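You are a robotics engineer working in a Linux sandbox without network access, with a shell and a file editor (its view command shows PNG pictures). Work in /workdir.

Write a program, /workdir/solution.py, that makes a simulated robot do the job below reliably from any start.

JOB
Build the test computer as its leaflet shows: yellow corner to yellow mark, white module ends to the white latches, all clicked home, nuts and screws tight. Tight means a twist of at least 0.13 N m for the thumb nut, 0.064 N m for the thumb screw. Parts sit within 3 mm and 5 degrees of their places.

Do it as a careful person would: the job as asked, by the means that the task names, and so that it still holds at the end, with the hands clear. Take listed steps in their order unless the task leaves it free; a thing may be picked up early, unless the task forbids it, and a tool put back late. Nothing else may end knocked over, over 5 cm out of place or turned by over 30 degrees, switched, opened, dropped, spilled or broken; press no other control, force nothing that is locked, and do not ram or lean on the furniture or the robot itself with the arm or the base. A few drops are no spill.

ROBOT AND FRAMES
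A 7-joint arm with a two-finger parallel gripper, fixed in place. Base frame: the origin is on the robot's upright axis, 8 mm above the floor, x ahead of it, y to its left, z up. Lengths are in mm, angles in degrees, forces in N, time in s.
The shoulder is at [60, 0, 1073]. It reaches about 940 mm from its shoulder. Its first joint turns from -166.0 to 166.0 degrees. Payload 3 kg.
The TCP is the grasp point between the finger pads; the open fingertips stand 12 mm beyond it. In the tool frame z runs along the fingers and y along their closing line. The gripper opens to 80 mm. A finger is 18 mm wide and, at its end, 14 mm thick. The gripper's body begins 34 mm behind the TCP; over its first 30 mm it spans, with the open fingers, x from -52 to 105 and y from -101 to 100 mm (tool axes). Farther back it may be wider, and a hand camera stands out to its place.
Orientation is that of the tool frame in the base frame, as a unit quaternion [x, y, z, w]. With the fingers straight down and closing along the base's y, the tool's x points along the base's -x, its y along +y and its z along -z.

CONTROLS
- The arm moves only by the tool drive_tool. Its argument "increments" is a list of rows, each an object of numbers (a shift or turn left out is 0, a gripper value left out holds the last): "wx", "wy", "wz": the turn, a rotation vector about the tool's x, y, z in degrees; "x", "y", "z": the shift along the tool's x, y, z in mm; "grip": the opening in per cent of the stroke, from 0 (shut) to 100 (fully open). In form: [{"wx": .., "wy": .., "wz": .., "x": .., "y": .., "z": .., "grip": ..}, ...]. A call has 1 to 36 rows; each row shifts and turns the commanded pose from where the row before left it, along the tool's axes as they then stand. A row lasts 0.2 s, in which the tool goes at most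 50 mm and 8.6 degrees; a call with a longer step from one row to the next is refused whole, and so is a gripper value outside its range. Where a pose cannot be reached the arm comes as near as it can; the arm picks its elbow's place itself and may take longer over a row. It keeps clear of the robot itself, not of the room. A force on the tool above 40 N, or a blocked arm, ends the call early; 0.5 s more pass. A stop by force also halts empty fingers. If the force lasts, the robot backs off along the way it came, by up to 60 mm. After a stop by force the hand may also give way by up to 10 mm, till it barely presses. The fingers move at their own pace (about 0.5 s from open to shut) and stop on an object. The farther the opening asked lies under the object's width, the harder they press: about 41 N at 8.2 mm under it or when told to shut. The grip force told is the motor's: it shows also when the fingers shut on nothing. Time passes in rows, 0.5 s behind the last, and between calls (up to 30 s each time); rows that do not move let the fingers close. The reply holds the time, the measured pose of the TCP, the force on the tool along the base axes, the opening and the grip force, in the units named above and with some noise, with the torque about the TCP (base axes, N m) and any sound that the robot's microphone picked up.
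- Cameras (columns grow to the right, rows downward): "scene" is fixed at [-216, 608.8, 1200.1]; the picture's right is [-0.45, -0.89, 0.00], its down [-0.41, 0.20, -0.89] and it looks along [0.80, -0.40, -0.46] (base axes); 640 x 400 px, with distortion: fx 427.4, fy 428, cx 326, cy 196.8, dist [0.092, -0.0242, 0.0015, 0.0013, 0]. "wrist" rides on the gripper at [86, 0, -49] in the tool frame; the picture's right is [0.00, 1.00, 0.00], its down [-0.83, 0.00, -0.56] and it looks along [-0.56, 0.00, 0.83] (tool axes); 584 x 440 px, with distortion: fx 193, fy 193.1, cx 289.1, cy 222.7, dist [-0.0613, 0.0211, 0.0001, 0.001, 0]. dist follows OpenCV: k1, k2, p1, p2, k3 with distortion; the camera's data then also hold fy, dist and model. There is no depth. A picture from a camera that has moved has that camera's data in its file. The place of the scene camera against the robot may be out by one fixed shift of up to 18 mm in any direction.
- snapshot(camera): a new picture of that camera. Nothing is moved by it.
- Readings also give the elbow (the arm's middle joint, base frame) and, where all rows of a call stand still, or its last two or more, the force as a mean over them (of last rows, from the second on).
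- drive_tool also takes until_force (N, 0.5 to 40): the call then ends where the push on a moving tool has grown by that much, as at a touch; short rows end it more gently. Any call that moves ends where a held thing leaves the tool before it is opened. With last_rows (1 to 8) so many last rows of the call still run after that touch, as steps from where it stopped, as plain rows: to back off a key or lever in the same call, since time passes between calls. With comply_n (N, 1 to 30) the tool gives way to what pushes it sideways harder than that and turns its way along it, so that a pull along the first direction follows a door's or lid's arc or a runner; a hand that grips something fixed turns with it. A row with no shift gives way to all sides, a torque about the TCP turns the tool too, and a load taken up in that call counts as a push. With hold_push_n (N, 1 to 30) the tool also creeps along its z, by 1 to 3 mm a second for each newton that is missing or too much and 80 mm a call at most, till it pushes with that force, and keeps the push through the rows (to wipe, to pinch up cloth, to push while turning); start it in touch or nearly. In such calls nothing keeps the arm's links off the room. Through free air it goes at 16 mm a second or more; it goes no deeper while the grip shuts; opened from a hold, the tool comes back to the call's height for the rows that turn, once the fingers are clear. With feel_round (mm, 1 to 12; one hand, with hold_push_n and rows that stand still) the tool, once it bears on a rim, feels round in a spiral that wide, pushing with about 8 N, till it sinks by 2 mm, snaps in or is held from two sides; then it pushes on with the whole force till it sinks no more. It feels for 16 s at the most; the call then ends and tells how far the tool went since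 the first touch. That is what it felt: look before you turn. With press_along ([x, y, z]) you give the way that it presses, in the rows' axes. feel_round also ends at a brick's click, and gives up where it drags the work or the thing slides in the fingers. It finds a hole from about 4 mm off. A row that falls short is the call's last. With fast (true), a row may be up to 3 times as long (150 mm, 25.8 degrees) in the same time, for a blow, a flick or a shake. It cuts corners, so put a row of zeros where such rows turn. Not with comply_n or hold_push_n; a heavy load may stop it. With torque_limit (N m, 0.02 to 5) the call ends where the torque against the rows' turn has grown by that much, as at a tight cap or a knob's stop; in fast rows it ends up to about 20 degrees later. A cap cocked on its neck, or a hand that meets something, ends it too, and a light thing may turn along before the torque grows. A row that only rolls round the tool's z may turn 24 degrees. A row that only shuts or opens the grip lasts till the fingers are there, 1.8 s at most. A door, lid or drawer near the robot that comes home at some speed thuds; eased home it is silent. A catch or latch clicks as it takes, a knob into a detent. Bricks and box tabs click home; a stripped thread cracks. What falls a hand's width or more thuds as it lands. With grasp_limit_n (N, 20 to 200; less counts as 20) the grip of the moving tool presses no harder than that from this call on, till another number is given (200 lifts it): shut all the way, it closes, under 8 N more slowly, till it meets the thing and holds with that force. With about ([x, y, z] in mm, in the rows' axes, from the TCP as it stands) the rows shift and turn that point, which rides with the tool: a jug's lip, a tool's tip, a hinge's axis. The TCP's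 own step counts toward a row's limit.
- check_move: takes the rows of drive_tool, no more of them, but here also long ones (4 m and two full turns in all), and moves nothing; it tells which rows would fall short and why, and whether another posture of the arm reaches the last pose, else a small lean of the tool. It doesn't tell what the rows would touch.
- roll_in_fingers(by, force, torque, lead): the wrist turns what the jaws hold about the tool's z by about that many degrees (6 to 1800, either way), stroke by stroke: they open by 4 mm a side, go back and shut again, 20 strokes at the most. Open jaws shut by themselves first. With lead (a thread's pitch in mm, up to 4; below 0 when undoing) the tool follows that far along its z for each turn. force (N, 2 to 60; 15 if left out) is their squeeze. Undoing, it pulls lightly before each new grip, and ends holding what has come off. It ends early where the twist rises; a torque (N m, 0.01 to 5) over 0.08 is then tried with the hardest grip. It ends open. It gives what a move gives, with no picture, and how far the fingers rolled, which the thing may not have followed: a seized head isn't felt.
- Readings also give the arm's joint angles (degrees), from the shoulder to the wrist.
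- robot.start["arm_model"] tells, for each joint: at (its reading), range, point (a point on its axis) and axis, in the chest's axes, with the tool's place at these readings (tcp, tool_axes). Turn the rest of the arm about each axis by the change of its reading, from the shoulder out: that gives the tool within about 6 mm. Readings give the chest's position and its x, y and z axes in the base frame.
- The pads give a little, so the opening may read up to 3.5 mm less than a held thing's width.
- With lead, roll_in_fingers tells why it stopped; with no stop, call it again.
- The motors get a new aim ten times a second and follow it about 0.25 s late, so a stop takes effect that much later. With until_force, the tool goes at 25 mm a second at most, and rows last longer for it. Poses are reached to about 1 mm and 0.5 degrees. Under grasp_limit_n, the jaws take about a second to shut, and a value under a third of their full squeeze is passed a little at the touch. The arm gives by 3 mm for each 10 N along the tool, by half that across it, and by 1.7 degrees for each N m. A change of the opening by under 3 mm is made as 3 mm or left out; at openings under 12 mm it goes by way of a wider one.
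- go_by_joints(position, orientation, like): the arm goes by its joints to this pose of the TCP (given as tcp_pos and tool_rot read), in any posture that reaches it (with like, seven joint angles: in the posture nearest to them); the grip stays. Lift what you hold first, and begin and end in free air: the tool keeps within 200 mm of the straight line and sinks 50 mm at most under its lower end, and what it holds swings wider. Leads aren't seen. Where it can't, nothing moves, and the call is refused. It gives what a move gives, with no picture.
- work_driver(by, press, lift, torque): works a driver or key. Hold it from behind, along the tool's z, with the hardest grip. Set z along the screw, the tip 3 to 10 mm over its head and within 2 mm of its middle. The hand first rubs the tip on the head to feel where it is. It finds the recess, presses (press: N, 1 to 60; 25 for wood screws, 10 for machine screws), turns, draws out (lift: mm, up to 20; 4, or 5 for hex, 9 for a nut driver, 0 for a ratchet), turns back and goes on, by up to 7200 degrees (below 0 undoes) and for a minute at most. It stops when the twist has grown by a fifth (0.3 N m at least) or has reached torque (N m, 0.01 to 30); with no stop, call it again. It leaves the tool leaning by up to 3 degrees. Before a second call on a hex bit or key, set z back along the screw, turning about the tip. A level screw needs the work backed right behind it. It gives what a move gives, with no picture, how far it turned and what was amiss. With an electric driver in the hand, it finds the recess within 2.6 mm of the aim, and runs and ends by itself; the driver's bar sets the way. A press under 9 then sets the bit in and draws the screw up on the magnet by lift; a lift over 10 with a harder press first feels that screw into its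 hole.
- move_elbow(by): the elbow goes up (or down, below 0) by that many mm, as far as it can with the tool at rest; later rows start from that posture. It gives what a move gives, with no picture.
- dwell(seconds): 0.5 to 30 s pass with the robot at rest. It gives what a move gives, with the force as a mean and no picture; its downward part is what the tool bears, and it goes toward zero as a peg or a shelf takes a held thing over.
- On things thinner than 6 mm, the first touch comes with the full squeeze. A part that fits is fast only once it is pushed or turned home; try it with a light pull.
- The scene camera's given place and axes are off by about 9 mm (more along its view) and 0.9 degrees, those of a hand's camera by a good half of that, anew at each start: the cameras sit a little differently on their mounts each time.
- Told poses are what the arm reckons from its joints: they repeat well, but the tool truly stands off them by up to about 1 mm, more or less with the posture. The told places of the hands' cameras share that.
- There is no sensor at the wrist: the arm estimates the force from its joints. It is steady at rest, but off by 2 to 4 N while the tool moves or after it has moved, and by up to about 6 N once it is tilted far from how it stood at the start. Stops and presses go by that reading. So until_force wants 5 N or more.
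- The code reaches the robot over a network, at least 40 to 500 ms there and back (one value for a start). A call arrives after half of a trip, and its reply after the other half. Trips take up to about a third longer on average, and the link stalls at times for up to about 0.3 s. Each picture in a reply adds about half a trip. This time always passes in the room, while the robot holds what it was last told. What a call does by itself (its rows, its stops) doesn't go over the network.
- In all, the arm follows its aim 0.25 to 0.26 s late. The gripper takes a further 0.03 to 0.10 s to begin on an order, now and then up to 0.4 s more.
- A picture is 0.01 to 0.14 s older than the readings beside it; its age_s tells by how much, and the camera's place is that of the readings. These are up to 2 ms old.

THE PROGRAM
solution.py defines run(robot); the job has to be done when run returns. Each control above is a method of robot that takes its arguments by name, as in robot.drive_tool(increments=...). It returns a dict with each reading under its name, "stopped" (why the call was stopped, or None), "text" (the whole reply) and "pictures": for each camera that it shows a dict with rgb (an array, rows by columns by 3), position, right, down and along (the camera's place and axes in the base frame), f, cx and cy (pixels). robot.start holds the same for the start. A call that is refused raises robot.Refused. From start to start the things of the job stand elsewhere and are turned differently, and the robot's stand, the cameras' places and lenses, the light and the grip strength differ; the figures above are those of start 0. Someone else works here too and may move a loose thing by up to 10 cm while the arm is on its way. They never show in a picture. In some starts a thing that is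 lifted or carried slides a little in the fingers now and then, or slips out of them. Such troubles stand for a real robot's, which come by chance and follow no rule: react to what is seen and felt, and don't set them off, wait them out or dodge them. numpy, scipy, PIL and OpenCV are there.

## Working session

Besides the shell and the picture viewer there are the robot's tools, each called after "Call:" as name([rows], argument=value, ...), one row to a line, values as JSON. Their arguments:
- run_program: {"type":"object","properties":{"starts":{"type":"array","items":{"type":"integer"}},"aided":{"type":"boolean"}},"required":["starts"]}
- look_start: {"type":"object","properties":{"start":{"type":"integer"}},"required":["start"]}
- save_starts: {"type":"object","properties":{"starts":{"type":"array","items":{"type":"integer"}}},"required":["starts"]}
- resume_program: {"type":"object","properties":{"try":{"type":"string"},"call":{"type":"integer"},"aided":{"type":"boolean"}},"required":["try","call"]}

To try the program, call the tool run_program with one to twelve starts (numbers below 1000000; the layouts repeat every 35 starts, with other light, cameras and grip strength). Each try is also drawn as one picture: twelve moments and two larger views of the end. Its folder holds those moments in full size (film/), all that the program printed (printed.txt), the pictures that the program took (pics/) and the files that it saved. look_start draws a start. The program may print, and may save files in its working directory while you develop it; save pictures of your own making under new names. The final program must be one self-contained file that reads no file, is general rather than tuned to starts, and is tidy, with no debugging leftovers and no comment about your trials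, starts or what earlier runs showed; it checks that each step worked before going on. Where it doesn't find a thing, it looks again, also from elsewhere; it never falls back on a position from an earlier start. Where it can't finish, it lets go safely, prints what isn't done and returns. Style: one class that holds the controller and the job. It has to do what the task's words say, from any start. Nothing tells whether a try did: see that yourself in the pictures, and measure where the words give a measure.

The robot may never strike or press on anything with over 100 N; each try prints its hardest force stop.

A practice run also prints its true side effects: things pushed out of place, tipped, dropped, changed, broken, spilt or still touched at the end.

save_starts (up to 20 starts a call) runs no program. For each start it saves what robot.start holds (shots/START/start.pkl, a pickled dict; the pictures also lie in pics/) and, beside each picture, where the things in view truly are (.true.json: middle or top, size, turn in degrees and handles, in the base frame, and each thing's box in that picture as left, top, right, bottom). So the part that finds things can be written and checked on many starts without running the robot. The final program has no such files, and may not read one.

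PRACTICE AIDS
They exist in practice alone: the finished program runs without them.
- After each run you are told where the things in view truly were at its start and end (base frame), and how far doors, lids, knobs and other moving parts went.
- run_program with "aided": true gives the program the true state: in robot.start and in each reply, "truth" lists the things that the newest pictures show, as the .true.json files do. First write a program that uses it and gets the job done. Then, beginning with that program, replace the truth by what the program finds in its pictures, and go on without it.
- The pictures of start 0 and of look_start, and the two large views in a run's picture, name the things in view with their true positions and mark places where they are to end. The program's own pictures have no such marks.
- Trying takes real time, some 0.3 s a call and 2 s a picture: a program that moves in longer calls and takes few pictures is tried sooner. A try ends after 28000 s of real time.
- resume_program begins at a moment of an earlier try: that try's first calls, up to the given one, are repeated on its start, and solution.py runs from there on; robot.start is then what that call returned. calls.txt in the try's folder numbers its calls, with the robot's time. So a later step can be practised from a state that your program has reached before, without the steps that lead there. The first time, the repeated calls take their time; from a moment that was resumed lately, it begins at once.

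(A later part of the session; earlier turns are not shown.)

```bash
cd /workdir; cat src/a_geom.py src/c_models.py
```

```text
"""Builds the test computer: processor, heat sink, nuts, fan, modules, cards, screws, boot stick.

Lengths are in mm, angles in degrees unless a name says otherwise. A pose is a 4 x 4 matrix.
"""
import contextlib
import functools
import itertools
import re
from types import SimpleNamespace as Record

import cv2
import numpy as np
from scipy import ndimage, optimize
from scipy.spatial.transform import Rotation

cv2.setNumThreads(1)


# ---------------------------------------------------------------- poses

X, Y, Z = np.eye(3)


def pose(rotation=None, position=(0, 0, 0)):
    out = np.eye(4)
    if rotation is not None:
        out[:3, :3] = rotation
    out[:3, 3] = position
    return out


def shift(x=0.0, y=0.0, z=0.0):
    return pose(None, (x, y, z))


def turn(axis, degrees):
    return pose(cv2.Rodrigues(np.radians(float(degrees)) * np.asarray(axis, float))[0])


def inverse(frame):
    return pose(frame[:3, :3].T, -frame[:3, :3].T @ frame[:3, 3])


def carry(frame, points):
    return np.asarray(points, float) @ frame[:3, :3].T + frame[:3, 3]


def nudge(step):
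    """The pose for a shift (first three values) and a rotation vector in radians (last three)."""
    return pose(cv2.Rodrigues(np.array(step[3:], float))[0], step[:3])


def step_of(frame):
    return np.r_[frame[:3, 3], Rotation.from_matrix(frame[:3, :3]).as_rotvec()]


def adjoint(frame):
    """Converts small motions from the axes of a pose to those that it is given in."""
    out = np.zeros((6, 6))
    out[:3, :3] = out[3:, 3:] = frame[:3, :3]
    out[:3, 3:] = np.cross(frame[:3, 3], frame[:3, :3].T).T
    return out


def apart(first, second):
    """Distance and angle between two poses."""
    cosine = (np.sum(first[:3, :3] * second[:3, :3]) - 1) / 2
    return norm(first[:3, 3] - second[:3, 3]), np.degrees(np.arccos(np.clip(cosine, -1, 1)))


def between(first, second, share):
    spin = step_of(inverse(first) @ second)[3:]
    return pose(first[:3, :3] @ cv2.Rodrigues(spin * share)[0],
                first[:3, 3] + share * (second[:3, 3] - first[:3, 3]))


def norm(vectors):
    return np.sqrt(np.einsum("...k,...k", vectors, vectors))


def unit(vectors):
    return vectors / np.maximum(norm(vectors), 1e-9)[..., None]


def heading(vector):
    return np.degrees(np.arctan2(vector[1], vector[0]))


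def axes_from(z, x):
    """The rotation with this z axis whose x axis is nearest to x."""
    z = unit(np.asarray(z, float))
    y = unit(np.cross(z, x))
    return np.column_stack([np.cross(y, z), y, z])


# ---------------------------------------------------------------- cameras

def make_view(picture):
    """A picture with its camera's data; its image holds the colours and their local contrast."""
    axes = np.column_stack([picture[name] for name in ("right", "down", "along")])
    told = pose(Rotation.from_matrix(axes).as_matrix(), picture["position"])
    smooth = cv2.GaussianBlur(np.asarray(picture["rgb"], np.float32), (0, 0), 0.6)
    grey = np.log(smooth.mean(2) + 12)
    detail = np.abs(cv2.GaussianBlur(grey, (0, 0), 0.6) - cv2.GaussianBlur(grey, (0, 0), 2.0))
    image = (np.dstack([smooth, 100 * cv2.GaussianBlur(detail, (0, 0), 1.2)]) * 200).astype(np.uint16)
    return Record(image=image, size=np.array(image.shape[1::-1]), told=told, eye=told, cover=None,
                  gains=np.float32(0.55 / 200 / np.median(smooth)),
                  focal=np.array([picture["f"], picture.get("fy", picture["f"])]),
                  centre=np.array([picture["cx"], picture["cy"]]),
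                  lens=[float(value) for value in picture.get("dist", np.zeros(5))])


def distort(lens, x, y):
    r2 = np.minimum(x * x + y * y, 4.0)
    gain = 1 + r2 * (lens[0] + r2 * (lens[1] + r2 * lens[4])) + 2 * lens[2] * y + 2 * lens[3] * x
    return x * gain + lens[3] * r2, y * gain + lens[2] * r2


def to_pixels(view, local):
    """Pixels of points that are given in the camera's frame."""
    x, y, depth = local[..., 0], local[..., 1], local[..., 2]
    scale = 1 / np.maximum(depth, 0.1 * (np.abs(x) + np.abs(y)) + 1e-3)
    pixels = np.empty(local.shape[:-1] + (2,), local.dtype)
    for axis, flat in enumerate(distort(view.lens, x * scale, y * scale)):
        pixels[..., axis] = flat * float(view.focal[axis]) + float(view.centre[axis])
    return pixels


def project(view, points):
    return to_pixels(view, carry(inverse(view.eye), points))


def rays(view, pixels):
    wanted = (np.asarray(pixels, float) - view.centre) / view.focal
    flat = wanted.copy()
    for _ in range(12):
        flat += 0.8 * (wanted - np.stack(distort(view.lens, flat[..., 0], flat[..., 1]), axis=-1))
    return unit(np.concatenate([flat, np.ones_like(flat[..., :1])], axis=-1)) @ view.eye[:3, :3].T


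def on_level(view, pixels, height):
    way, eye = rays(view, pixels), view.eye[:3, 3]
    return eye + way * ((height - eye[2]) / np.minimum(way[..., 2:], -1e-3))


def sample(image, pixels, manner=cv2.INTER_LINEAR):
    """Looks an image up at an array of pixels; zero outside the image."""
    flat = np.asarray(pixels, np.float32).reshape(1, -1, 2)
    values = [cv2.remap(image, flat[:, k:k + 30000], None, manner)[0] for k in range(0, flat.shape[1], 30000)]
    return np.concatenate(values or [image[0, :0]]).reshape(np.shape(pixels)[:-1] + image.shape[2:])


def all_pixels(view, stride):
    return np.stack(np.meshgrid(*(np.arange(0, size, stride) for size in view.size)), axis=-1)


def free_range(view, pixels):
    """How far the camera sees past the hand at these pixels; zero outside the picture."""
    cover = np.full(view.size[::-1] // 2, 1e6, np.float32) if view.cover is None else view.cover
    return sample(cover, pixels / 2, cv2.INTER_NEAREST)
from b_vision import *  # DEV
# ---------------------------------------------------------------- the kit

# The board's frame: origin in the middle of its top face, y toward the screw rail, z up.
BENCH = -21.6
SOCKET = (55.0, -5.0, 4.0)
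SINK_SEAT = (55.0, -5.0, 8.4)
FAN_SEAT = (55.0, -5.0, 44.4)
STUDS = [(55.0, -57.0), (55.0, 47.0)]
STUD_TOP = 28.7
MODULE_SLOTS = [(x, -5.0, 3.0) for x in (-7.0, 117.0, -29.0, 139.0)]
CARD_SLOTS = {"sound card": (-138.0, 45.0, 3.0), "network card": (-98.0, 45.0, 3.0),
              "graphics card": (-58.0, 45.0, 3.0)}
SCREW_HOLES = [(x, 135.0) for x in (-138.0, -98.0, -58.0)]
RACK_SLOTS = {"sound card": (-45.0, 0.0, 6.0), "network card": (0.0, 0.0, 6.0), "graphics card": (45.0, 0.0, 6.0)}
RAIL_TOP = 70.5
PORT = (55.0, -100.0, 3.0)


def corners(middle, inner, leg, z):
    """Four black angles round a rectangle with the half widths inner."""
    solids = []
    for signs in itertools.product((-1, 1), repeat=2):
        near, far, end = (np.array(middle[:2]) + np.multiply(signs, np.add(inner, k)) for k in (0, 2.4, -leg))
        solids += [block((near[0], far[0]), (end[1], far[1]), z, "black"),
                   block((end[0], far[0]), (near[1], far[1]), z, "black")]
    return solids


def board_shape():
    solids = [block(329.8, (-131.8, 149.7), (BENCH, -10.7), "black"), block(305, 244, (-1.6, 0), "teal"),
              block(about(SOCKET[0], 44.1), about(SOCKET[1], 44.1), (0, 0.4), "white"),
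              block(about(SOCKET[0], 30), about(SOCKET[1], 30), (2.8, 3.2), "yellow"),
              block(about(PORT[0], 16.2), about(PORT[1], 8.6), (0, 14.1), "metal"),
              block((88, 140), (-116.1, -105.8), (0, 11.4), "white"), rod(-62, -62, 20, (0, 3.2), "metal"),
              block((-128.7, -87.8), (-92, -52), (0, 8.6), "metal"), block((5, 102), (79, 86), (0, 8), "any", False),
              block((-160, -36), (126.1, 143.9), (58.5, RAIL_TOP), "black")]
    solids += corners(SOCKET, (19.3, 19.3), 7, (0.4, 5.5))
    solids += [block(about(x, 8), (126.1, 143.9), (-10.7, 58.5), "black") for x in (-156, -40)]
    solids += [rod(x, y, 4.2, (RAIL_TOP, RAIL_TOP + 0.05), "any") for x, y in SCREW_HOLES]
    solids += [block(x, (98, 122), (0, top), "metal") for x, top in (
        ((0, 16), 27.3), ((22, 40), 29.3), ((48, 78), 12.4), ((86, 102), 27.3), ((110, 140), 15.4))]
    for name, (x, y, _) in CARD_SLOTS.items():
        solids.append(block(about(x, 8.8), about(y, 94.8), (0, 9.9), "red" if name == "graphics card" else "white"))
    for x, y, _ in MODULE_SLOTS:
        solids += [block(about(x, 8.4), about(y, 143.6), (0, 9.7), "black"),
                   block(about(x, 7), (-81.9, -76.8), (0, 12.8), "white")]
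    for x, y in STUDS:
        solids += [rod(x, y, 9, (0, 11.1), "metal"), rod(x, y, 4.8, (11.1, STUD_TOP), "metal")]
    return make_shape(solids, 4)


def card_shape(paint, end, top, *extras):
    """Origin in the middle of the gold edge, y toward the bracket, z up."""
    return make_shape([block(1.6, (end, 77), (7, top), paint), block(1.7, 84, (0, 7), "yellow"),
                       block(17.8, (77, 78.5), (9, 69), "metal"), block(17.8, (78.5, 98.3), (67.5, 69), "metal"),
                       rod(0, 89.8, 6, (69, 69.05), "any"), block((-7.8, -0.8), (60.6, 77), (21.5, 39), "metal"), *extras])


def sink_shape():
    solids = [block(78, 56, (5.5, 36), "fins"), block(21.5, 124, (4, 6.4), "fins"),
              block(36, 36, (0, 5.5), "metal", False)]
    solids += [rod(0, y, 6, (6.4, 6.45), "black") for y in (-52, 52)]
    return make_shape(solids + corners((0, 0), (30.4, 25.4), 7, (36, 41)))


SHAPES = {
    "board": board_shape(),
    "processor": make_shape([block(37.5, 37.5, (0, 1.1), "green"), block(32.5, 32.5, (1.1, 4.2), "white")] + [
        block((-18.8, -18.8 + side), (-18.8, -8.8 - side), (1.3, 4.4), "yellow", False) for side in (2, 5, 8)], 2),
    "heat sink": sink_shape(),
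    "thumb nut": make_shape([rod(0, 0, 11.8, (0, 16.2), "metal"), rod(0, 0, 17.7, (16.2, 30), "yellow")], 1.5),
    "cooler fan": make_shape([block(60, 50, (0.2, 15.3), "black"), rod(0, 0, 44, (15.3, 15.6), "copper"),
                              rod(0, 0, 38, (0.1, 0.2), "copper", False),
                              block(30, 2.6, (0, 0.1), "black"), block(2.6, 30, (0, 0.1), "black")]),
    "memory module": make_shape([block(6, (-52.5, 66.3), (7, 38), "blue"), block(6, (-66.3, -52.5), (7, 15), "blue"),
                                 block(6.3, (-66.4, -52.5), (15, 38), "white"), block(1.4, 133, (0, 7), "any", False)]),
    "sound card": card_shape("yellow", -58, 59),
    "network card": card_shape("green", -48, 52.9),
    "graphics card": card_shape("red", -70, 63, block((-12.8, -0.8), (-61.5, 51.6), (14.3, 56.8), "red")),
    "thumb screw": make_shape([rod(0, 0, 3.2, (0, 7.3), "nickel"), rod(0, 0, 6.4, (7.3, 13.2), "nickel"),
                               rod(0, 0, 13.8, (13.2, 25), "nickel")], 1.2),
    "boot stick": make_shape([block(17.1, 8.2, (12, 44.4), "orange"), block(12, 4.5, (0, 12), "metal")], 2),
    "processor stand": make_shape([block(44, 44, (0, 3.3), "pink"), block(22, 22, (3.3, 13), "pink")]),
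    "stick stand": make_shape([block(40, 30, (0, 14), "pink")]),
    "module tray": make_shape([block(104, 145, (0, 12.8), "pink")], 4),
    "card rack": make_shape([block(135.2, 96.2, (0, 12.8), "pink"), block((33, 40.6), 80, (12.8, 19), "pink")] + [
        block(about(x, 2.7), 85.6, (12.8, 12.85), "any") for x, _, _ in RACK_SLOTS.values()], 4),
    "screw stand": make_shape([block(107.5, 29.8, (0, 10.8), "pink")] + [
        rod(x, 0, 3.8, (10.8, 10.85), "any") for x in (-38, 0, 38)]),
    "label feeder": make_shape([block(119, (-49.5, 59), (0, 73.2), "black"), block(90, (-83.3, -8), (74.8, 75.4), "white")], 6),
    "leaflet": make_shape([block(420, (0, 1.4), (0, 297), "white"), block(410, (1.4, 90), (-10, 290), "any", False),
                           block((82, 163), (-0.3, 0), (12, 81), "teal")], 10),
    "bench": make_shape([block((x, x + 200), (0, 700), (-0.5, 0), "any") for x in range(-600, 600, 200)], 8),
    "backdrop": make_shape([block(1800, (0, 100), (0, 300), "any", False)], 25),
    "flanks": make_shape([block((side * 490, side * 1100), (0, 100), (0, 300), "any", False) for side in (-1, 1)], 25),
    "other work": make_shape([block(x, y, (0, top), "any", False) for x, y, top in (
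        ((492, 540), (92, 175), 20), ((525, 540), (-170, -95), 32), ((540, 1100), (-195, 400), 45),
        ((-570, -1100), (-195, 400), 55))], 25),
    "pedestal": make_shape([block((-330, 110), 510, (-600, -320), "any", False),
                            rod(0, 0, 250, (-330, 80), "any", False), rod(-260, 190, 110, (-330, 600), "any", False)], 25),
    "joint": make_shape([rod(0, 0, 150, 130, "any", False)], 60),
}
BACKDROP = shift(0, 250, BENCH) @ turn(X, -26.8)
FRONT_EDGE = shift(0, -195, BENCH)
FEEDER = shift(-470, 76, BENCH)
CRUISE, INLAND = 115.0, 130.0


# ---------------------------------------------------------------- the robot's build

def hand_shape(opening, cache={}):
    """Fingers, body, camera and wrist as boxes in the tool frame."""
    half = round(opening) / 2
    if half not in cache:
        solids = [block(width, (side * (half + inner), side * (half + outer)), z, "any", False)
                  for side in (-1, 1) for width, inner, outer, z in (
                      (18, 0, 14.5, (4, 12)), (18.5, 0, 16.5, (-1, 4)), (19, 0, 18.5, (-6, -1)),
                      (20, 3, 22, (-15, -6)), (21, 3, 26.5, (-34, -15)))]
        solids += [block(x, y, z, "any", False) for x, y, z in (
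            (40, 202, (-52, -34)), (52, 204, (-75, -52)), (64, 208, (-126, -75)), ((-53, -20), 36, (-86, -42)),
            ((20, 80), 12, (-92, -56)), ((70, 95), 28, (-72, -34)), ((95, 100), 28, (-72, -41)),
            ((100, 105.5), 28, (-72, -48)), ((-85, -10), (-85, -10), (-150, -103)))]
        cache[half] = make_shape(solids + [rod(0, 0, 96, (-262, -100), "any", False)], 60)
    return cache[half]


UPPER_ARM, FOREARM, ELBOW_OFFSET, WRIST_OFFSET, WRIST_BULGE, HAND_LENGTH = 316.0, 384.0, 82.5, 88.0, 70.0, 207.0


def postures(tool, shoulder, limits):
    """The arm's postures for a tool pose, over a range of angles of its last joint."""
    last = np.radians(np.tile(np.arange(limits[6, 0] + 2, limits[6, 1], 1.0), 2))[:, None]
    branch = np.repeat([[1], [-1]], len(last) // 2, axis=0)
    x, y, z = tool[:3, :3].T
    outward, axis6 = np.sin(last) * y - np.cos(last) * x, np.sin(last) * x + np.cos(last) * y
    wrist = tool[:3, 3] - shoulder - HAND_LENGTH * z - WRIST_OFFSET * outward
    a, b = 2 * (UPPER_ARM * FOREARM - ELBOW_OFFSET ** 2), 2 * ELBOW_OFFSET * (UPPER_ARM + FOREARM)
    stretch = (norm(wrist) ** 2 - UPPER_ARM ** 2 - FOREARM ** 2 - 2 * ELBOW_OFFSET ** 2) / np.hypot(a, b)
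    bend = (np.arctan2(b, a) + np.arccos(np.clip(stretch, -1, 1)))[:, None]
    along = UPPER_ARM * np.cos(bend) + ELBOW_OFFSET * np.sin(bend) + FOREARM
    across = ELBOW_OFFSET * (np.cos(bend) - 1) - UPPER_ARM * np.sin(bend)
    flat = wrist - axis6 * np.sum(wrist * axis6, 1, keepdims=True)
    cosine = along / norm(flat)[:, None]
    axis5 = cosine * unit(flat) + branch * np.sqrt(np.maximum(1 - cosine ** 2, 0)) * np.cross(axis6, unit(flat))
    inward = (wrist - along * axis5) / across
    axis4, axis3 = np.cross(axis5, inward), np.cos(bend) * axis5 - np.sin(bend) * inward

    def angle(first, second, axis):
        return np.arctan2(np.sum(np.cross(first, second) * axis, 1), np.sum(first * second, 1))

    axis2 = unit(np.cross(Z, axis3))
    axis2 *= np.where(np.sum(axis2 * axis4, 1) < 0, -1, 1)[:, None]
    joints = np.degrees(np.column_stack([
        np.arctan2(-axis2[:, 0], axis2[:, 1]), angle(Z, axis3, axis2), angle(axis2, axis4, axis3), bend,
        angle(axis4, axis6, axis5), (angle(axis5, z, axis6) + 1.5) % (2 * np.pi) - 1.5, last]))
    slack = np.minimum(joints - limits[:, 0], limits[:, 1] - joints).min(1)
    real = (np.abs(stretch) < 1) & (np.abs(cosine[:, 0]) < 1) & (slack > 0)
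    swivel = np.degrees(angle(unit(np.cross(Z, wrist)), axis4, unit(wrist)))
    elbow = UPPER_ARM * axis3 + ELBOW_OFFSET * np.cross(axis4, axis3)
    return Record(joints=joints[real], slack=slack[real], swivel=swivel[real],
                  wrist=wrist[real] + shoulder, elbow=elbow[real] + shoulder, bulge=WRIST_BULGE * axis6[real])


DOWNWARD = pose(np.diag([-1.0, 1.0, -1.0]))


def from_polar(shoulder, values):
    """The tool pose for bearing, radius, height, sideward and inward lean, and roll."""
    bearing, radius, height, sideward, inward, roll = values
    return (shift(*shoulder[:2]) @ turn(Z, bearing) @ nudge([radius, 0, height, *np.radians([sideward, inward, 0])])
            @ DOWNWARD @ turn(Z, roll))


def to_polar(shoulder, tool, joints):
    """The reverse of from_polar, with the roll counted as the wrist's joints count it."""
    place = tool[:3, 3] - shoulder
    z = turn(Z, -heading(place))[:3, :3] @ tool[:3, 2]
    lean = unit(np.cross(z, Z)) * np.degrees(np.arccos(np.clip(-z[2], -1, 1)))
    roll = joints[6] + joints[4] * np.cos(np.radians(joints[5]))
    values = np.array([heading(place), norm(place[:2]), tool[2, 3], lean[0], lean[1], roll])
    values[5] += heading((inverse(from_polar(shoulder, values)) @ tool)[:, 0])
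    return values


def subdivide(poses, stride, swing=7.8):
    """Evenly spaced poses from the first of the given ones through the others."""
    steps = []
    for start, end in zip(poses, poses[1:]):
        count = max(1, int(np.ceil(max(np.divide(apart(start, end), (stride, swing))))))
        steps += [between(start, end, (k + 1) / count) for k in range(count)]
    return steps
```

```bash
cd /workdir; cat src/d_grips.py src/h_job.py src/z_run.py
```

```text
# ---------------------------------------------------------------- grips

TIP, FINGER_WIDTH, HOVER, SLACK, SHUT = 12.0, 18.0, 38.0, 3.4, 0.15
FIT, MOVE, RESCUE = "fit", "move", "rescue"
AROUND = [turn(Z, yaw)[:3, 0] for yaw in range(0, 180, 30)]
LEANS = (0, -15, 15, -30, 30, -45, 45)


def pinches(use, point, closing, along, width, beyond, leans=(0,), spare=14.0, cost=0.0):
    """Grips on a point of a thing, from both sides, whose fingertips end a little beyond that point.

    Each lean turns the tool about the closing line. use tells whether the part can be fitted so, or only moved.
    """
    grips = []
    for lean, roll in itertools.product(leans, (0, 180)):
        slope, side = np.tan(np.radians(abs(lean))), np.copysign(1, lean)
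        chord = min(beyond * (slope + 1 / (slope + 1e-9)), FINGER_WIDTH * np.hypot(1, slope))
        tool = (pose(axes_from(along, np.cross(closing, along)), point)
                @ shift(side * (beyond * slope - chord / 2), 0, beyond) @ turn(Y, lean)
                @ shift(side * FINGER_WIDTH / 2, 0, -TIP) @ turn(Z, roll))
        grips.append(Record(use=use, tool=tool, width=width, opening=min(width + spare, 80.0), cost=cost))
    return grips


def card_grips(kind):
    """A card is fitted by its faces; lying, it is moved by its edges, its tab or its bracket."""
    top = SHAPES[kind].high[0, 2]
    middle, width, upper = (-5.95, 13.5, 56.8) if kind == "graphics card" else (0.0, 1.6, top)
    grips = [grip for depth, spare, cost in ((8, 12, 0), (5.5, 12, 25), (5.5, 6, 40))
             for grip in pinches(FIT, (middle, 0, upper - depth), X, -Z, width, depth, (0, -15, 15), spare, cost)]
    for grip in grips:
        grip.cost += 40 * (grip.tool[1, 0] > 0) + 200 * abs(grip.tool[1, 2])
    for along in (X, -X):
        for y, (beyond, spare, cost) in itertools.product((20, 32, 0, 54, -20), ((7, 14, 0), (3.2, 14, 15), (2.2, 7, 50))):
            foot = 7.0 * (y > 42)
            grips += pinches(MOVE, (0, y, (foot + top) / 2), Z, along, top - foot, beyond, LEANS[:5], spare,
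                             cost + abs(y - 20))
        grips += pinches(MOVE, (0, -36, top / 2), Z, along, top, 1.7, LEANS, 8, 160)
        grips += pinches(MOVE, (0, 90, 68.25), Z, along, 1.5, 5, LEANS, 10, 70)
        for z in (53, 40, 27, 17):
            grips += pinches(MOVE, (-6 * along[0], 77.75, z), Y, along, 1.5, 4, (0, -7, 7, *LEANS[1:5]), 8, 110)
    return grips


def sink_grips():
    """Far out, the heat sink is taken with the hand askew."""
    grips = pinches(FIT, (0, 0, 27), Y, -Z, 56, 8, spare=10)
    for (x, z), skew in itertools.product(((0, 26), (-15, 28), (15, 28), (-29, 30), (29, 30)), (0, -7, 7, -13, 13)):
        for grip in pinches(MOVE, (x, 0, z), Y, -Z, 56, 36 - z, LEANS, 16, 3 * abs(x) + 8 * abs(skew)):
            grip.tool = grip.tool @ turn(X, skew)
            grips.append(grip)
    return grips + [grip for y in (-44, 44) for grip in pinches(MOVE, (0, y, 5.2), X, -Z, 21.5, 4.2, LEANS, cost=150)]


def module_grips():
    grips = [grip for lean in LEANS[:5]
             for grip in pinches(FIT, (0, 0, 34), X, -Z, 6, 3.8 + abs(lean) / 6, (lean,), 6, 3 * abs(lean))]
    return grips + [grip for along, y in itertools.product((X, -X), (0, -25, 25, -50, 50))
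                    for grip in pinches(MOVE, (0, y, 19), Z, along, 38, 2.3, LEANS[:5], cost=abs(y))]


def stick_grips():
    grips = pinches(FIT, (0, 0, 36), Y, -Z, 8.4, 8, spare=10) + pinches(FIT, (0, 0, 36), X, -Z, 17.3, 8, cost=20)
    for side, (closing, along, width, beyond) in itertools.product((-1, 1), ((X, Y, 17.3, 3.4), (Y, X, 8.4, 7.3))):
        grips += pinches(FIT, (0, 0, 33), closing, side * along, width, beyond, (-49, 49, -68, 68), cost=20)
        for z, spare in itertools.product((28, 40, 16, 47), (14, 6)):
            grips += pinches(MOVE, (0, 0, z), closing, side * along, width, beyond, LEANS, spare, 3 * abs(z - 28) + 70 - 5 * spare)
        grips += pinches(MOVE, (0, 0, 22.2), Z, side * along, 44.4, beyond, LEANS[:5], 10, 90)
    return grips


def knob_grips(kind, head, middle):
    """Grips on a thumb nut or screw: from above, aslant so that it can be set upright, and any that move it.

    One that stands on its head is taken higher up. Far out, just the near rim of its two ends is pinched.
    """
    length, beyond = SHAPES[kind].size[2], head / 2 - 1.2

    def across(angle, leans, spare, cost):
        closing, centre = turn(X, angle)[:3, 1], Z * (middle if abs(angle) < 45 else length / 2)
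        points = outline(SHAPES[kind]) - centre
        span = points[np.abs(points @ np.cross(closing, X)) < FINGER_WIDTH / 2] @ closing
        return pinches(MOVE, centre + closing * (span.max() + span.min()) / 2, closing, X, np.ptp(span), beyond,
                       leans, spare, cost + {0: 0, 90: 20}.get(angle, 70))

    grips = [grip for closing in AROUND for grip in pinches(FIT, (0, 0, middle), closing, -Z, head, length - middle - 1.5)]
    grips += pinches(FIT, (0, 0, middle), Y, X, head, beyond, (49, 44))
    for angle, (spare, cost) in itertools.product((0, -20, 20, -35, 35, -55, 55, -72, 72, 90), ((14, 0), (6, 60))):
        grips += across(angle, (0, -14, 14, -26, 26, -37, 37, -48, 48, -58, 58), spare, cost)
    for grip in across(0, (-35, -45, -55), 14, 40):
        grip.tool[2, 3] = length - 1 - np.abs(grip.tool[2, :3]) @ (FINGER_WIDTH / 2, 0, TIP)
        grips.append(grip)
    for angle, short, skew in itertools.product((90, -76, 76), (0.3, 0.45, 0.57), (0, -4, 4)):
        for grip in across(angle, (-36, 36, -45, 45), 10, 100 + 180 * short + 5 * abs(skew)):
            back = short * head * unit(grip.tool[:3, 2] * (0, 1, 1)) + X * abs(skew) / 3
            grip.tool = shift(*-back) @ grip.tool @ turn(X, skew)
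            grips.append(grip)
    return grips


def rescue_grips(kind):
    """Grips from all sides, also shallow and askew, for a part that has fallen and lies anyhow."""
    shape, grips = SHAPES[kind], []
    for (closing, axis, across), side, share, skew, short in itertools.product(
            itertools.permutations((X, Y, Z)), (-1, 1), (0, -0.36, 0.36), (0, -16, 16, -30, 30), (0.8, 3.4)):
        closing, along = carry(turn(across, skew), [closing, side * axis])
        offset = across @ (shape.middle + share * shape.size)
        points = outline(shape)[np.abs(outline(shape) @ across - offset) < FINGER_WIDTH / 2]
        front, length = min(points @ along), np.ptp(points @ along)
        depth = (length if length < (25 if skew else 10) else 10) - short
        span, brim = (points[points @ along <= front + max(each, 0)] @ closing for each in (depth, depth - 2.4 * bool(skew)))
        if depth > 2.4 and np.ptp(span) < min(70, np.ptp(brim) + 2.5) and (across @ shape.size > 35 or not share):
            point = across * offset + along * (front + depth / 2) + closing * (span.min() + span.max()) / 2
            grips += pinches(RESCUE, point, closing, along, np.ptp(span), depth / 2, LEANS, 9,
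                             220 + 80 * abs(share) + 4 * abs(skew) + 25 * short)
    return grips


GRIPS = {
    "processor": [grip for closing in (X, Y) for beyond, cost in ((2.2, 0), (1.2, 30))
                  for grip in pinches(FIT, (0, 0, 1.5), closing, -Z, 37.5, beyond, spare=9, cost=cost)],
    "heat sink": sink_grips(),
    "cooler fan": [grip for closing, width in ((X, 60), (Y, 50)) for use, leans in ((FIT, (0,)), (MOVE, LEANS[1:]))
                   for grip in pinches(use, (0, 0, 9), closing, -Z, width, 6, leans, 10)],
    "memory module": module_grips(),
    "boot stick": stick_grips(),
    "thumb nut": knob_grips("thumb nut", 17.7, 23),
    "thumb screw": knob_grips("thumb screw", 13.5, 19.2),
    **{kind: card_grips(kind) for kind in CARD_SLOTS},
}
GRIPS = {kind: [grip for grip in sorted(grips if "thumb" in kind else grips + rescue_grips(kind), key=lambda grip: grip.cost)
                if gap(SHAPES[kind], np.eye(4), hand_shape(grip.opening), grip.tool, 1.0) > 0.3]
         for kind, grips in GRIPS.items()}


def lying(kind, tilt):
    """The pose in which a card or module lies on one of its sides."""
    frames = resting(kind, *(tilt @ turn(Z, pitch) for pitch in np.arange(-4, 4.1, 0.2)))
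    return min(frames, key=lambda frame: carry(frame, SHAPES[kind].middle)[2])


RESTS = {kind: [lying(kind, tilt) for tilt in FLAT] if kind in CARD_SLOTS or kind == "memory module" else TRAITS[kind].rests
         for kind in GRIPS}


def settled(kind, frame, level):
    """The nearest pose in which a part rests on a level."""
    rest = max(RESTS[kind], key=lambda rest: rest[2, 2] * frame[2, 2] + (
        np.sqrt(abs((1 - rest[2, 2] ** 2) * (1 - frame[2, 2] ** 2))) if kind in THREADS else rest[2, :2] @ frame[2, :2]))
    axis = 2 if abs(rest[2, 2]) < 0.5 else 0
    middle = carry(frame, SHAPES[kind].middle)
    return shift(*middle[:2], level) @ turn(Z, heading(frame[:, axis]) - heading(rest[:, axis])) @ rest


def tipped(kind):
    """Poses from which a part tips onto a side that it rests on, each with its cost; upside down is the last resort."""
    options = [(400, resting(kind, ON_HEAD)[0])] * (kind in ("processor", "heat sink", "cooler fan"))
    for rest, axis, angle in itertools.product(RESTS[kind], (X, Y), range(-60, 61, 15)):
        frame, steeper = resting(kind, turn(axis, angle) @ rest, turn(axis, 1.3 * angle) @ rest)
        if carry(steeper - frame, SHAPES[kind].middle)[2] >= 0:
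            options.append((3 * abs(angle) + 200 * (rest[2, 2] < -0.9), frame))
    return options


def on_its_head(thing):
    return thing.kind in THREADS and thing.frame[2, 2] < -0.7


def overhanging(kind):
    """Poses, from the bench's front edge, in which a card or module lies with just a grip's depth over it."""
    grip = max((grip for grip in GRIPS[kind] if grip.use == FIT), key=lambda grip: grip.tool[2, 3])
    tips = carry(grip.tool, [(side * FINGER_WIDTH / 2, 0, TIP) for side in (-1, 1)])
    frames = []
    for flat, skew in itertools.product(RESTS[kind], (0, -12, 12, -24, 24)):
        frame = turn(Z, skew - 90 - heading(flat[:, 2])) @ flat
        frame = shift(-carry(frame, tips)[:, 0].mean(), -carry(frame, tips)[:, 1].max() - 3) @ frame
        if frame[1, 1] > -0.01:
            frames.append(frame)
    return frames


# How a part goes in. Heights over its seat: to come in at, at which it meets it and at which it stops. Then how far
# it has to sink to be surely in, how far aside the rim can be felt, how many places to try, the push in N,
# the half length of a slot, and the turn after which it fits again.
ENTRIES = {kind: Record(**dict(zip("high mouth stop sunk rim tries push half symmetry".split(), values))) for kind, values in {
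    "processor": (25, 2.0, 0, 1.3, 0, 13, 5, 0, 360), "heat sink": (36, 17, 0, 14, 0, 19, 6, 0, 180),
    "cooler fan": (25, 5, 0, 2.7, 0, 13, 32, 0, 180), "boot stick": (35, 10.4, 0, 1.2, 3.5, 13, 32, 0, 180),
    "thumb nut": (40, 14.0, 5.0, 6.5, 4, 25, 5, 0, 20), "thumb screw": (40, 7.7, 4.9, 1.85, 6.5, 35, 4, 0, 20),
    "memory module": (45, 7, 0, 0, 0, 0, 32, 66.5, 360),
    **{kind: (75, 7, 0.5, 0, 0, 0, 32, 42, 360) for kind in CARD_SLOTS}}.items()}

# How a thread is done up: the height of the hand over the seat, the jaws' opening, the turn in one go, the turn
# right after setting it on (both nuts are run down before either is tightened, so the heat sink stays level),
# and the twists in N m that it must and that it should get.
THREADS = {"thumb nut": Record(height=34.8, opening=24, stroke=56, run=2128, twists=(0.145, 0.175)),
           "thumb screw": Record(height=27.5, opening=24, stroke=900, run=3600, twists=(0.085, 0.11))}

# The leaflet's steps, as kinds of parts and their places; within a step the kinds may come in any order.
STEPS = [[("processor", SOCKET)], [("heat sink", SINK_SEAT)], [("thumb nut", (x, y, 15.0)) for x, y in STUDS],
         [("cooler fan", FAN_SEAT)], [("memory module", slot) for slot in MODULE_SLOTS], list(CARD_SLOTS.items()),
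         [("thumb screw", (x, y, 64.7)) for x, y in SCREW_HOLES], [("boot stick", PORT)]]
    # ------------------------------------------------------------ the job

    def seats(self, kind, place):
        """The poses in which a part fits its place."""
        seat = self.board @ shift(*place)
        if kind == "cooler fan":
            seat = self.base_of(kind).frame @ shift(*np.subtract(place, SINK_SEAT))
        return [seat @ turn(Z, yaw) for yaw in range(0, 360, ENTRIES[kind].symmetry)]

    def burden(self, thing, parts, step):
        """How hard it is to take a part now and the others after it. What has to be pushed free is best done early."""
        picks = [] if thing.frame is None else self.picks(thing, thing.frame, 5)
        own = min((cost + 150 * (grip.use == MOVE) for cost, grip in picks), default=2400 - 400 * len(parts))
        entry = next(each for each in step if each[0] == thing.kind)
        parts, step = [each for each in parts if each is not thing], [each for each in step if each is not entry]
        frame, thing.frame = thing.frame, self.board @ shift(*entry[1])
        later = min((self.burden(other, parts, step) for other in parts), default=0)
        thing.frame = frame
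        return own + 0.9 * later

    def next_move(self, step):
        """Looks at the parts that are due and plans a move: of one that has strayed or is under way, else of the handiest."""
        places = dict(reversed(step))
        parts = [thing for thing in self.things if thing.kind in places and not thing.fitted]
        parts = sorted(parts, key=lambda thing: (not thing.trail, thing.wait, self.burden(thing, parts, step) + 20 * thing.mishaps))
        if "cooler fan" in places:
            self.inspect(self.base_of("cooler fan"), self.base_of("cooler fan").frame, 4.5)
        for thing in parts:
            views, thing.place = self.examine(thing), places[thing.kind]
            seats = self.seats(thing.kind, thing.place)
            if views and not self.blocked(thing, seats[0]):
                move = thing.askew and thing.mishaps > 3 and self.plan_shove(thing)
                move = move or self.plan(thing, seats) or self.plan_rescue(thing) or self.plan_shove(thing)
                if move:
                    return move, views
        raise LookupError(f"the {parts[0].kind} " + ("was not found" if parts[0].frame is None else "cannot be reached"))

    def inspect(self, thing, seat, tolerance):
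        """Checks in close pictures that a part sits on its seat."""
        before, views = self.board, self.close_views(carry(seat, thing.shape.middle), thing.shape.size.max())
        self.follow_board(views)
        seat = self.board @ inverse(before) @ seat
        found = max((judge(views, thing.kind, frame, spread(1.5, 2), self.screens(thing), (4, 3, 2, 1.5))
                     for frame in (seat, thing.frame)), key=lambda each: each.merit)
        distance, angle = apart(seat @ shift(*thing.shape.middle), found.frame @ shift(*thing.shape.middle))
        say("INSPECT", thing.kind, round(found.merit, 2), fmt(inverse(seat) @ found.frame), err(thing, seat))  # DEVX
        thing.frame = pose(seat[:3, :3] if thing.kind != "heat sink" else turn(Z, heading(found.frame[:, 0]))[:3, :3], found.frame[:3, 3])
        if distance > tolerance or angle > 5 or found.merit < 0.1:
            thing.frame = found.frame
            raise RuntimeError(f"the {thing.kind} is not on its seat")

    def carry_out(self, move, views):
        thing = move.thing
        if move.grip is None:
            return self.shove(move)
        say("PLAN", thing.kind, move.grip.use, round(move.cost), fmt(move.grip.tool), "->", fmt(inverse(self.board) @ move.goal))  # DEVX
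        self.setbacks.append(thing.frame @ move.grip.tool)
        self.pick(thing, move.grip, views)
        self.see_in_hand([self.snap()])
        self.setbacks.pop()
        if move.left == 0:
            home = self.insert(move.goal)
            self.release(move.grip.opening)
            if not home:
                self.tamp(thing, move.goal)
            if thing.kind in THREADS:
                self.screw_down(thing, THREADS[thing.kind].run)
            self.inspect(thing, move.goal, 4.5 if self.clicked else 2.8)
            thing.fitted = True
        else:
            self.setbacks.append(move.goal @ move.grip.tool)
            self.put_down(move.goal)
            self.setbacks.pop()
            self.release(move.grip.opening)
            thing.frame, thing.wait = move.goal, -1 if move.left == 1 else max(thing.wait, 0) + 1

    def fit_parts(self, step):
        """Fits the parts of a step, striking off their places; a mishap or a dead end means another try."""
        patience, last = 10 + 8 * len(step), None
        while patience > 0:
            move, patience = None, patience - 1
            try:
                if not step:
                    return self.tighten_all()
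                move, views = self.next_move(step)
                self.carry_out(move, views)
                if move.thing.fitted:
                    step.remove((move.thing.kind, move.thing.place))
            except LookupError as dead_end:
                say("DEAD END", dead_end, [f.name for f in traceback.extract_tb(dead_end.__traceback__)][1:])  # DEVX
                last, patience, self.setbacks = dead_end, patience - 8, []
            except (RuntimeError, ValueError, self.robot.Refused) as mishap:
                say("MISHAP", mishap, [f.name for f in traceback.extract_tb(mishap.__traceback__)][1:])  # DEVX
                last = mishap
                if move:
                    move.thing.mishaps += 1
                    move.thing.wait = max(move.thing.wait, 0)
                self.free_hand()
            self.glide(self.aim); checkpoint(self, "move done")  # DEVX
        raise LookupError(last or "too many tries")

    def tighten_all(self):
        for thing in self.things:
            if thing.kind in THREADS and thing.fitted and not thing.tight:
                self.screw_down(thing, 1800)
                if not thing.tight:
                    print(f"A {thing.kind} is as tight as the fingers get it, but its twist was not confirmed.")
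                    thing.tight = True

    def free_hand(self):
        """Recovers from a mishap, even if that brings another."""
        for _ in range(3):
            with contextlib.suppress(RuntimeError, self.robot.Refused):
                return self.recover()
        if self.held:
            self.release(self.opening + 8)

    def build(self):
        try:
            self.find_board()
            self.calibrate_scene()
            self.views += self.survey()
            self.take_stock(self.views)
            say("STOCK", [(t.kind[:9], round(t.merit, 1)) for t in self.things if t.kind in STOCK and t.merit < 0.9])  # DEVX
            for step in self.todo:
                self.fit_parts(step)
        except (LookupError, RuntimeError, self.robot.Refused) as trouble:
            say("GIVE UP", traceback.format_exc())  # DEVX
            print(f"Not finished ({trouble}). Still to be fitted: {', '.join(kind for step in self.todo for kind, _ in step)}.")
        with contextlib.suppress(RuntimeError, self.robot.Refused):
            self.find_way(self.home(), None)
def run(robot):
    Builder(robot).build()
```

```bash
cd /workdir; cat src/g_hand.py
```

```text
    # ------------------------------------------------------------ handling

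    def set_jaws(self, opening):
        self.drive([self.aim] * 3, opening, grasp_limit_n=200)

    def pick(self, thing, grip, views):
        """Takes a thing in a grip, after a last look from just before it."""
        self.travel(thing.frame @ grip.tool @ shift(z=-HOVER), grip.opening)
        view, screens = self.snap(), self.screens(thing)
        if unit(view.eye[:3, 3] - (thing.frame @ grip.tool)[:3, 3])[2] > 0.3:
            last = judge([view], thing.kind, thing.frame, spread(2, 2), screens, (6, 3, 2))
            say("hover", thing.kind, round(last.merit, 2), round(thing.merit, 2), np.round(step_of(inverse(thing.frame) @ last.frame)[:3], 1), err(thing))  # DEVX
            thing.doubted = last.merit < 0.35 and not thing.doubted
            if thing.doubted:
                raise RuntimeError(f"the {thing.kind} is not where it was")
            thing.frame = judge([view] * 2 + views, thing.kind, thing.frame, leeway(thing.kind) / 4, screens, (3, 2, 1.5)).frame
        tool = thing.frame @ grip.tool
        tool = shift(z=max(0, -0.3 - self.off_bench(carry(tool, outline(hand_shape(grip.opening)))))) @ tool
        self.approach(tool)
        self.set_jaws(0)
        say("closed", self.opening, "want", round(grip.width, 1), self.reading["grip_force"], self.reading["force"])  # DEVX
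        if not max(SHUT, (grip.width if grip.use == FIT else 0.55 * grip.width) - 4.5) < self.opening < grip.width + 3:
            if self.opening <= SHUT and thing.merit < 1:
                self.misses.append(carry(thing.frame, thing.shape.middle))
            self.set_jaws(grip.opening)
            raise RuntimeError(f"the {thing.kind} was not gripped")
        thing.grip, thing.width, thing.down, self.held = inverse(grip.tool), self.opening, -tool[2, :3], thing
        thing.grip[[0, 2], 3] += (inverse(self.tool) @ thing.frame @ grip.tool)[[0, 2], 3]
        thing.taken, thing.trail = thing.grip, [thing.frame]
        self.glide(shift(z=25) @ self.aim, stride=6, rest=0, until_force=max(ENTRIES[thing.kind].push, 16))
        self.glide(shift(z=35) @ self.aim, stride=15)

    def see_in_hand(self, views, pressed=False):
        """Finds how the held thing sits in the fingers. It may have slid; a card, or what was pressed, may have swung."""
        thing, tool, ray = self.held, views[0].tool, unit(self.mount[:3, 3])
        expected = tool @ thing.taken
        frame, score = fit_shape(views, thing.shape, expected, spread(0.6, (0.3, 0.8, 0.1)), anchor=tool, reaches=(4, 2.5, 1.5))
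        down = min((unit(way * (1, 0, 1) + 0.1 * Z) for way in (thing.down, -tool[2, :3])), key=lambda way: abs(way @ ray))
        slides = (0, 3, 6, -3) if abs(down @ ray) < 0.85 else (0,)
        swings = (0, -6, 6) if pressed or thing.kind in CARD_SLOTS else (0,)
        anchor = tool @ pose(axes_from(down, np.cross(Y, down)))
        loose = spread((0.6, 0.6, len(slides)), (0.3, max(*swings, 0.8), 0.1))
        guesses = [anchor @ shift(z=slide) @ turn(Y, swing) @ inverse(anchor) @ expected for slide in slides for swing in swings]
        other, better = max((fit_shape(views, thing.shape, guess, loose, anchor, (5, 3, 2, 1.5), expected=expected)
                             for guess in guesses), key=lambda fit: fit[1])
        moved = better > (1.05 if pressed else 1.15) * (score + 0.02) and len(slides) > 1
        say("in hand", thing.kind, self.opening, moved, [(float(round(s, 2)), slid(tool, f, thing)) for f, s in ((frame, score), (other, better))], err(thing, other if moved else frame), "was", err(thing, tool @ thing.grip)[:22])  # DEVX
        thing.grip = inverse(tool) @ (other if moved else frame)
        thing.taken = thing.grip if moved else thing.taken

    def sight(self, seat, pressed=False):
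        """Looks at the held thing and at what takes it; returns the seat as the camera sees it from here."""
        view, base = self.snap(), self.base_of(self.held.kind)
        self.see_in_hand([view, self.snap("scene")] if self.scene and ENTRIES[self.held.kind].half else [view], pressed)
        frame, score = fit_shape([view], base.shape, base.frame, spread((1.0, 1.0, 0.4), (0.1, 0.1, 0.2)),
                                 anchor=shift(*seat[:3, 3]), reaches=(3, 2, 1.5),
                                 screens=self.screens(base) + [screen(self.held.shape, view.tool @ self.held.grip)])
        say("base", round(score, 2), np.round((inverse(seat) @ frame @ inverse(base.frame) @ seat)[:3, 3], 2))  # DEVX
        return frame @ inverse(base.frame) @ seat

    def base_of(self, kind):
        return next(thing for thing in self.things if thing.kind == ("heat sink" if kind == "cooler fan" else "board"))

    def lead(self, *frames, stride=2.0):
        """Leads the held thing slowly through poses, in or near touch; returns the force on it."""
        tools = [frame @ inverse(self.held.grip) for frame in frames]
        return self.creep(subdivide([self.aim, *tools], stride, 1.0))

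    def creep(self, tools):
        self.drive(tools + tools[-1:] * 2)
        return np.subtract(self.reading["force"], self.unloaded)

    def weigh(self):
        self.drive([self.aim] * 2)
        self.unloaded = np.array(self.reading["mean force"])

    def height_over(self, goal):
        return (self.tool @ self.held.grip - goal)[2, 3]

    def press(self, force, most):
        """Pushes straight down by so many mm at most, till the force is reached, it clicks or the robot stops.

        The hand gives way sideward, and wiggles under a firm push so that nothing stays caught on a chamfer.
        """
        load, start = np.subtract(self.reading["force"], self.unloaded), self.tool[:3, 3]
        with contextlib.suppress(RuntimeError):
            for _ in range(16):
                gone = start - self.tool[:3, 3]
                if load[2] > (min(force, 24) if self.clicked else force) - 1 or gone[2] > most or norm(gone[:2]) > 4.5:
                    break
                goal = shift(*load[:2] / 3.5, -np.clip((force - load[2]) / 2.6, 1, 3 if load[2] < 9 else 2.2)) @ self.aim
                load = self.creep([goal @ shift(y=side) for side in ((0, 0) if load[2] < 9 else (1.5, 1.5, -1.5, -1.5, 0))])
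                rep(self, "press", self.dbg)  # DEVX

    def ease_off(self):
        self.creep(subdivide([self.aim, pose(self.aim[:3, :3], self.tool[:3, 3])], 5))

    def slot_in(self, goal, entry):
        """Sets a long edge into its slot, one end first against the slot's end; tells whether it got down."""
        def slanted(along, height, rise):
            return (goal @ shift(0, along - entry.half, entry.mouth + height)
                    @ turn(X, np.degrees(rise / entry.half / 2)) @ shift(y=entry.half))

        self.lead(slanted(1.6, 2, 5), slanted(1.6, -2.6, 5))
        self.lead(slanted(-2.4, -2.6, 5), stride=1)
        rep(self, "end back", goal)  # DEVX
        self.lead(slanted(-2.4, -2.6, 0), slanted(-1.2, -4.5, 0), stride=1)
        rep(self, "level", goal)  # DEVX
        return self.height_over(goal) < entry.mouth + 3

    def touch(self, goal, start, lowest):
        """Lowers the held part from a height over a pose till it bears on something; returns its height there."""
        now, height = self.aim @ self.held.grip, start - 4
        self.lead(shift(z=max(0, start + (goal - now)[2, 3])) @ now, *[shift(z=start) @ goal] * 2, shift(z=height) @ goal)
        while self.height_over(goal) < height + 1.5 and height > lowest - 1.5:
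            height -= 1.5 if self.height_over(goal) > height + 0.6 else 2.5
            self.lead(shift(z=height) @ goal)
        rep(self, "touch", self.dbg)  # DEVX
        return self.height_over(goal)

    def peg_in(self, goal, entry):
        """Sets a part on its seat, trying round about till it sinks in; tells whether it is worth a push."""
        closing = unit((inverse(goal) @ self.aim)[:3, 1] * (1, 1, 0))
        rim, depth, heights = entry.mouth, entry.mouth - entry.stop, {}

        def probe(place):
            return self.touch(goal @ shift(*np.dot(place, [np.cross(closing, Z), closing])), rim + 3, rim - depth - 3)

        if entry.rim:
            felt = probe((0, entry.rim))
            rim = felt if felt > rim - 4 else rim
        for _ in range(entry.tries):
            lower = [place for place, height in heights.items() if entry.sunk / 2 < rim - height <= entry.sunk]
            if len(lower) > 5:
                break
            place = min((place for place in itertools.product(range(-6, 7), range(-2, 3)) if place not in heights),
                        key=lambda place: norm((place - np.mean(lower or [(0, 0)], 0)) * (1 if lower else 0.45, 1)))
            heights[place] = height = probe(place)
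            if entry.sunk < rim - height < depth + 3:
                return True
            if height > rim + 0.7:
                rim, heights = height, {place: height}
            elif entry.rim and height > rim - 0.3:
                rim = (rim + height) / 2
        if entry.push > 10:
            probe(min(heights, key=heights.get))
        return entry.push > 10

    def insert(self, seat):
        """Brings the held part to its seat and pushes it home; tells whether it clicked, if it should."""
        entry = ENTRIES[self.held.kind]
        ahead = shift(0, -3 * bool(entry.half), entry.mouth + 7)
        self.held.trail.append(seat @ shift(z=entry.stop))
        self.travel(seat @ shift(0, ahead[1, 3], entry.high) @ inverse(self.held.grip))
        for attempt, (x, y) in enumerate(((0, 0), (0, -1), (0.8, 0.8), (-0.8, 0), (0, 2))[:5 if entry.half else 3]):
            self.settle(self.sight(seat, attempt > 0) @ ahead @ inverse(self.held.grip), stride=10, until_force=12)
            self.weigh()
            checkpoint(self, "over " + self.held.kind)  # DEVX
            goal, self.clicked = self.sight(seat), False
            self.dbg = goal  # DEVX
            if self.slot_in(goal @ shift(x, y), entry) if entry.half else self.peg_in(goal, entry):
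                self.press(entry.push, entry.mouth + 2)
                self.ease_off()
                rep(self, "eased", goal)  # DEVX
                if self.clicked or entry.push < 10:
                    return True
                if attempt and self.height_over(goal) < 2.5 and norm((self.tool @ self.held.grip - goal)[:2, 3]) < 3:
                    return False
            self.lead(goal @ ahead @ shift(y=-ahead[1, 3], z=4), stride=3)
        raise RuntimeError(f"the {self.held.kind} did not go home")

    def tamp(self, thing, seat):
        """Presses a part that slides in the fingers home with their tips."""
        tools = [seat @ shift(z=thing.shape.high[0, 2] + TIP + 9) @ turn(Z, yaw) @ DOWNWARD @ shift(y=5) for yaw in (90, 270)]
        tool = next(filter(self.posture, tools), tools[0])
        self.travel(shift(z=HOVER) @ tool, 0)
        self.approach(tool)
        self.weigh()
        self.press(36, 11)
        self.ease_off()
        self.glide(shift(z=HOVER) @ tool, stride=10)
        if not self.clicked:
            raise RuntimeError(f"the {thing.kind} did not click")

    def put_down(self, goal):
        """Lays the held thing down; to the bench's edge it comes from over the bench."""
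        tool = shift(z=40) @ goal @ inverse(self.held.grip)
        inland = shift(*self.edge[:3, 1] * max(0, 80 - (inverse(self.edge) @ goal)[1, 3])) @ tool
        self.travel(inland if self.reachable(inland) and self.free(inland, self.opening) > 12 else tool)
        self.see_in_hand([self.snap()])
        self.glide(*(shift(z=height) @ goal @ inverse(self.held.grip) for height in (30, 8)), stride=10, until_force=12)
        self.dbg = goal  # DEVX
        self.touch(goal, 7, -2)
        self.ease_off()

    def release(self, opening):
        """Lets go, opening the jaws no wider than there is room for, and draws back."""
        if self.clearance(self.aim, opening, 2.0) < min(1.5, self.clearance(self.aim, self.opening, 2.0) - 0.5):
            opening = self.opening + SLACK + 0.6
        thing, self.held = self.held, None
        thing.frame, thing.askew, thing.trail = self.tool @ thing.grip, True, []
        self.set_jaws(opening)
        self.glide(self.aim @ shift(z=-HOVER), stride=10)

    def shove(self, move):
        """Pushes a thing along with a fingertip, or draws it along under a light press."""
        say("SHOVE", move.thing.kind, move.pressing, round(move.cost), np.round(move.push @ self.board[:3, :2]), round(move.opening), fmt(inverse(self.board) @ move.tool))  # DEVX
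        self.setbacks.append(move.tool)
        move.thing.mishaps = 0
        self.travel(move.tool @ shift(z=-HOVER), move.opening)
        self.approach(move.tool @ shift(z=-4 * move.pressing))
        move.thing.frame, move.thing.trail = shift(*0.8 * move.push) @ move.thing.frame, [move.thing.frame]
        if move.pressing:
            for push in ([np.zeros(3)] * 9, np.linspace(0, move.push, 16)):
                self.drive([shift(*each) @ self.aim for each in push], hold_push_n=6, press_along=(-self.aim[2, :3]).tolist())
                self.lose_aim()
        else:
            self.glide(shift(*move.push) @ move.tool, stride=5, until_force=12)
        self.glide(shift(*-2 * unit(move.push)) @ self.aim @ shift(z=-HOVER), stride=8)

    def screw_down(self, thing, degrees):
        """Runs a nut or screw down between the fingers, by so many degrees or till it is tight."""
        thread = THREADS[thing.kind]
        over = self.board @ shift(*thing.place) @ shift(z=thread.height)
        tools = [over @ turn(Z, yaw + 28) @ DOWNWARD for yaw in (90, 270)]
        tool = next((each for each in tools if self.posture(each) and self.posture(each @ turn(Z, 60))), tools[0])
        self.travel(tool @ shift(z=-HOVER), thread.opening)
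        self.approach(tool)
        checkpoint(self, "round " + thing.kind)  # DEVX

        def roll(stroke, twist):
            self.glide(tool, opening=thread.opening, rest=0)
            reply = self.note(self.robot.roll_in_fingers(by=stroke, force=15, lead=0.8, torque=twist))
            self.lose_aim()
            if reply["stopped"] or reply.get("strokes") != 1: rep(self, "rolled %s" % twist, over)  # DEVX
            return "torque asked for" in str(reply["stopped"])

        thing.tight = any(roll(thread.stroke, thread.twists[0]) for _ in range(degrees // thread.stroke))
        if thing.tight:
            any(roll(56, thread.twists[1]) for _ in range(2))
        self.glide(self.aim @ shift(z=-HOVER), stride=10)

    def recover(self):
        """Frees the hand after a mishap: what it still holds is laid on the open bench."""
        thing = self.held
        if thing:
            thing.frame, thing.askew, thing.width = self.tool @ thing.grip, True, 0.0
        if thing and self.opening > SHUT:
            self.glide(shift(z=40) @ self.aim, stride=8)
            self.lay_down(thing)
        elif thing:
            self.held = None
            thing.trail.append(thing.frame)
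            while (carry(thing.frame, outline(thing.shape))[:, 2].min() > self.bench + 10
                   and self.room(thing.shape, thing.frame, 5.0, [thing]) > 4):
                thing.frame = shift(z=-4) @ thing.frame
        if self.clearance(self.aim, self.opening) < 15:
            self.glide(self.aim @ shift(z=-HOVER), stride=10)

    def lay_down(self, thing):
        """Lowers a thing onto the open bench by feel, however it hangs in the fingers."""
        for place in self.open_places(thing, 8):
            tool = turn(Z, heading(place - self.shoulder) - heading(self.aim[:3, 3] - self.shoulder)) @ self.aim
            tool[:3, 3] = place
            tool = shift(z=self.bench + 1 - self.lowest(tool, 80)) @ tool
            if self.reachable(tool) and self.room(hand_shape(80), tool, 10.0) > 5:
                break
        self.travel(shift(z=CRUISE) @ tool)
        with contextlib.suppress(RuntimeError):
            self.glide(tool, stride=5, until_force=6)
        self.release(min(self.opening + 20, 80))
        thing.trail = [thing.frame]
```

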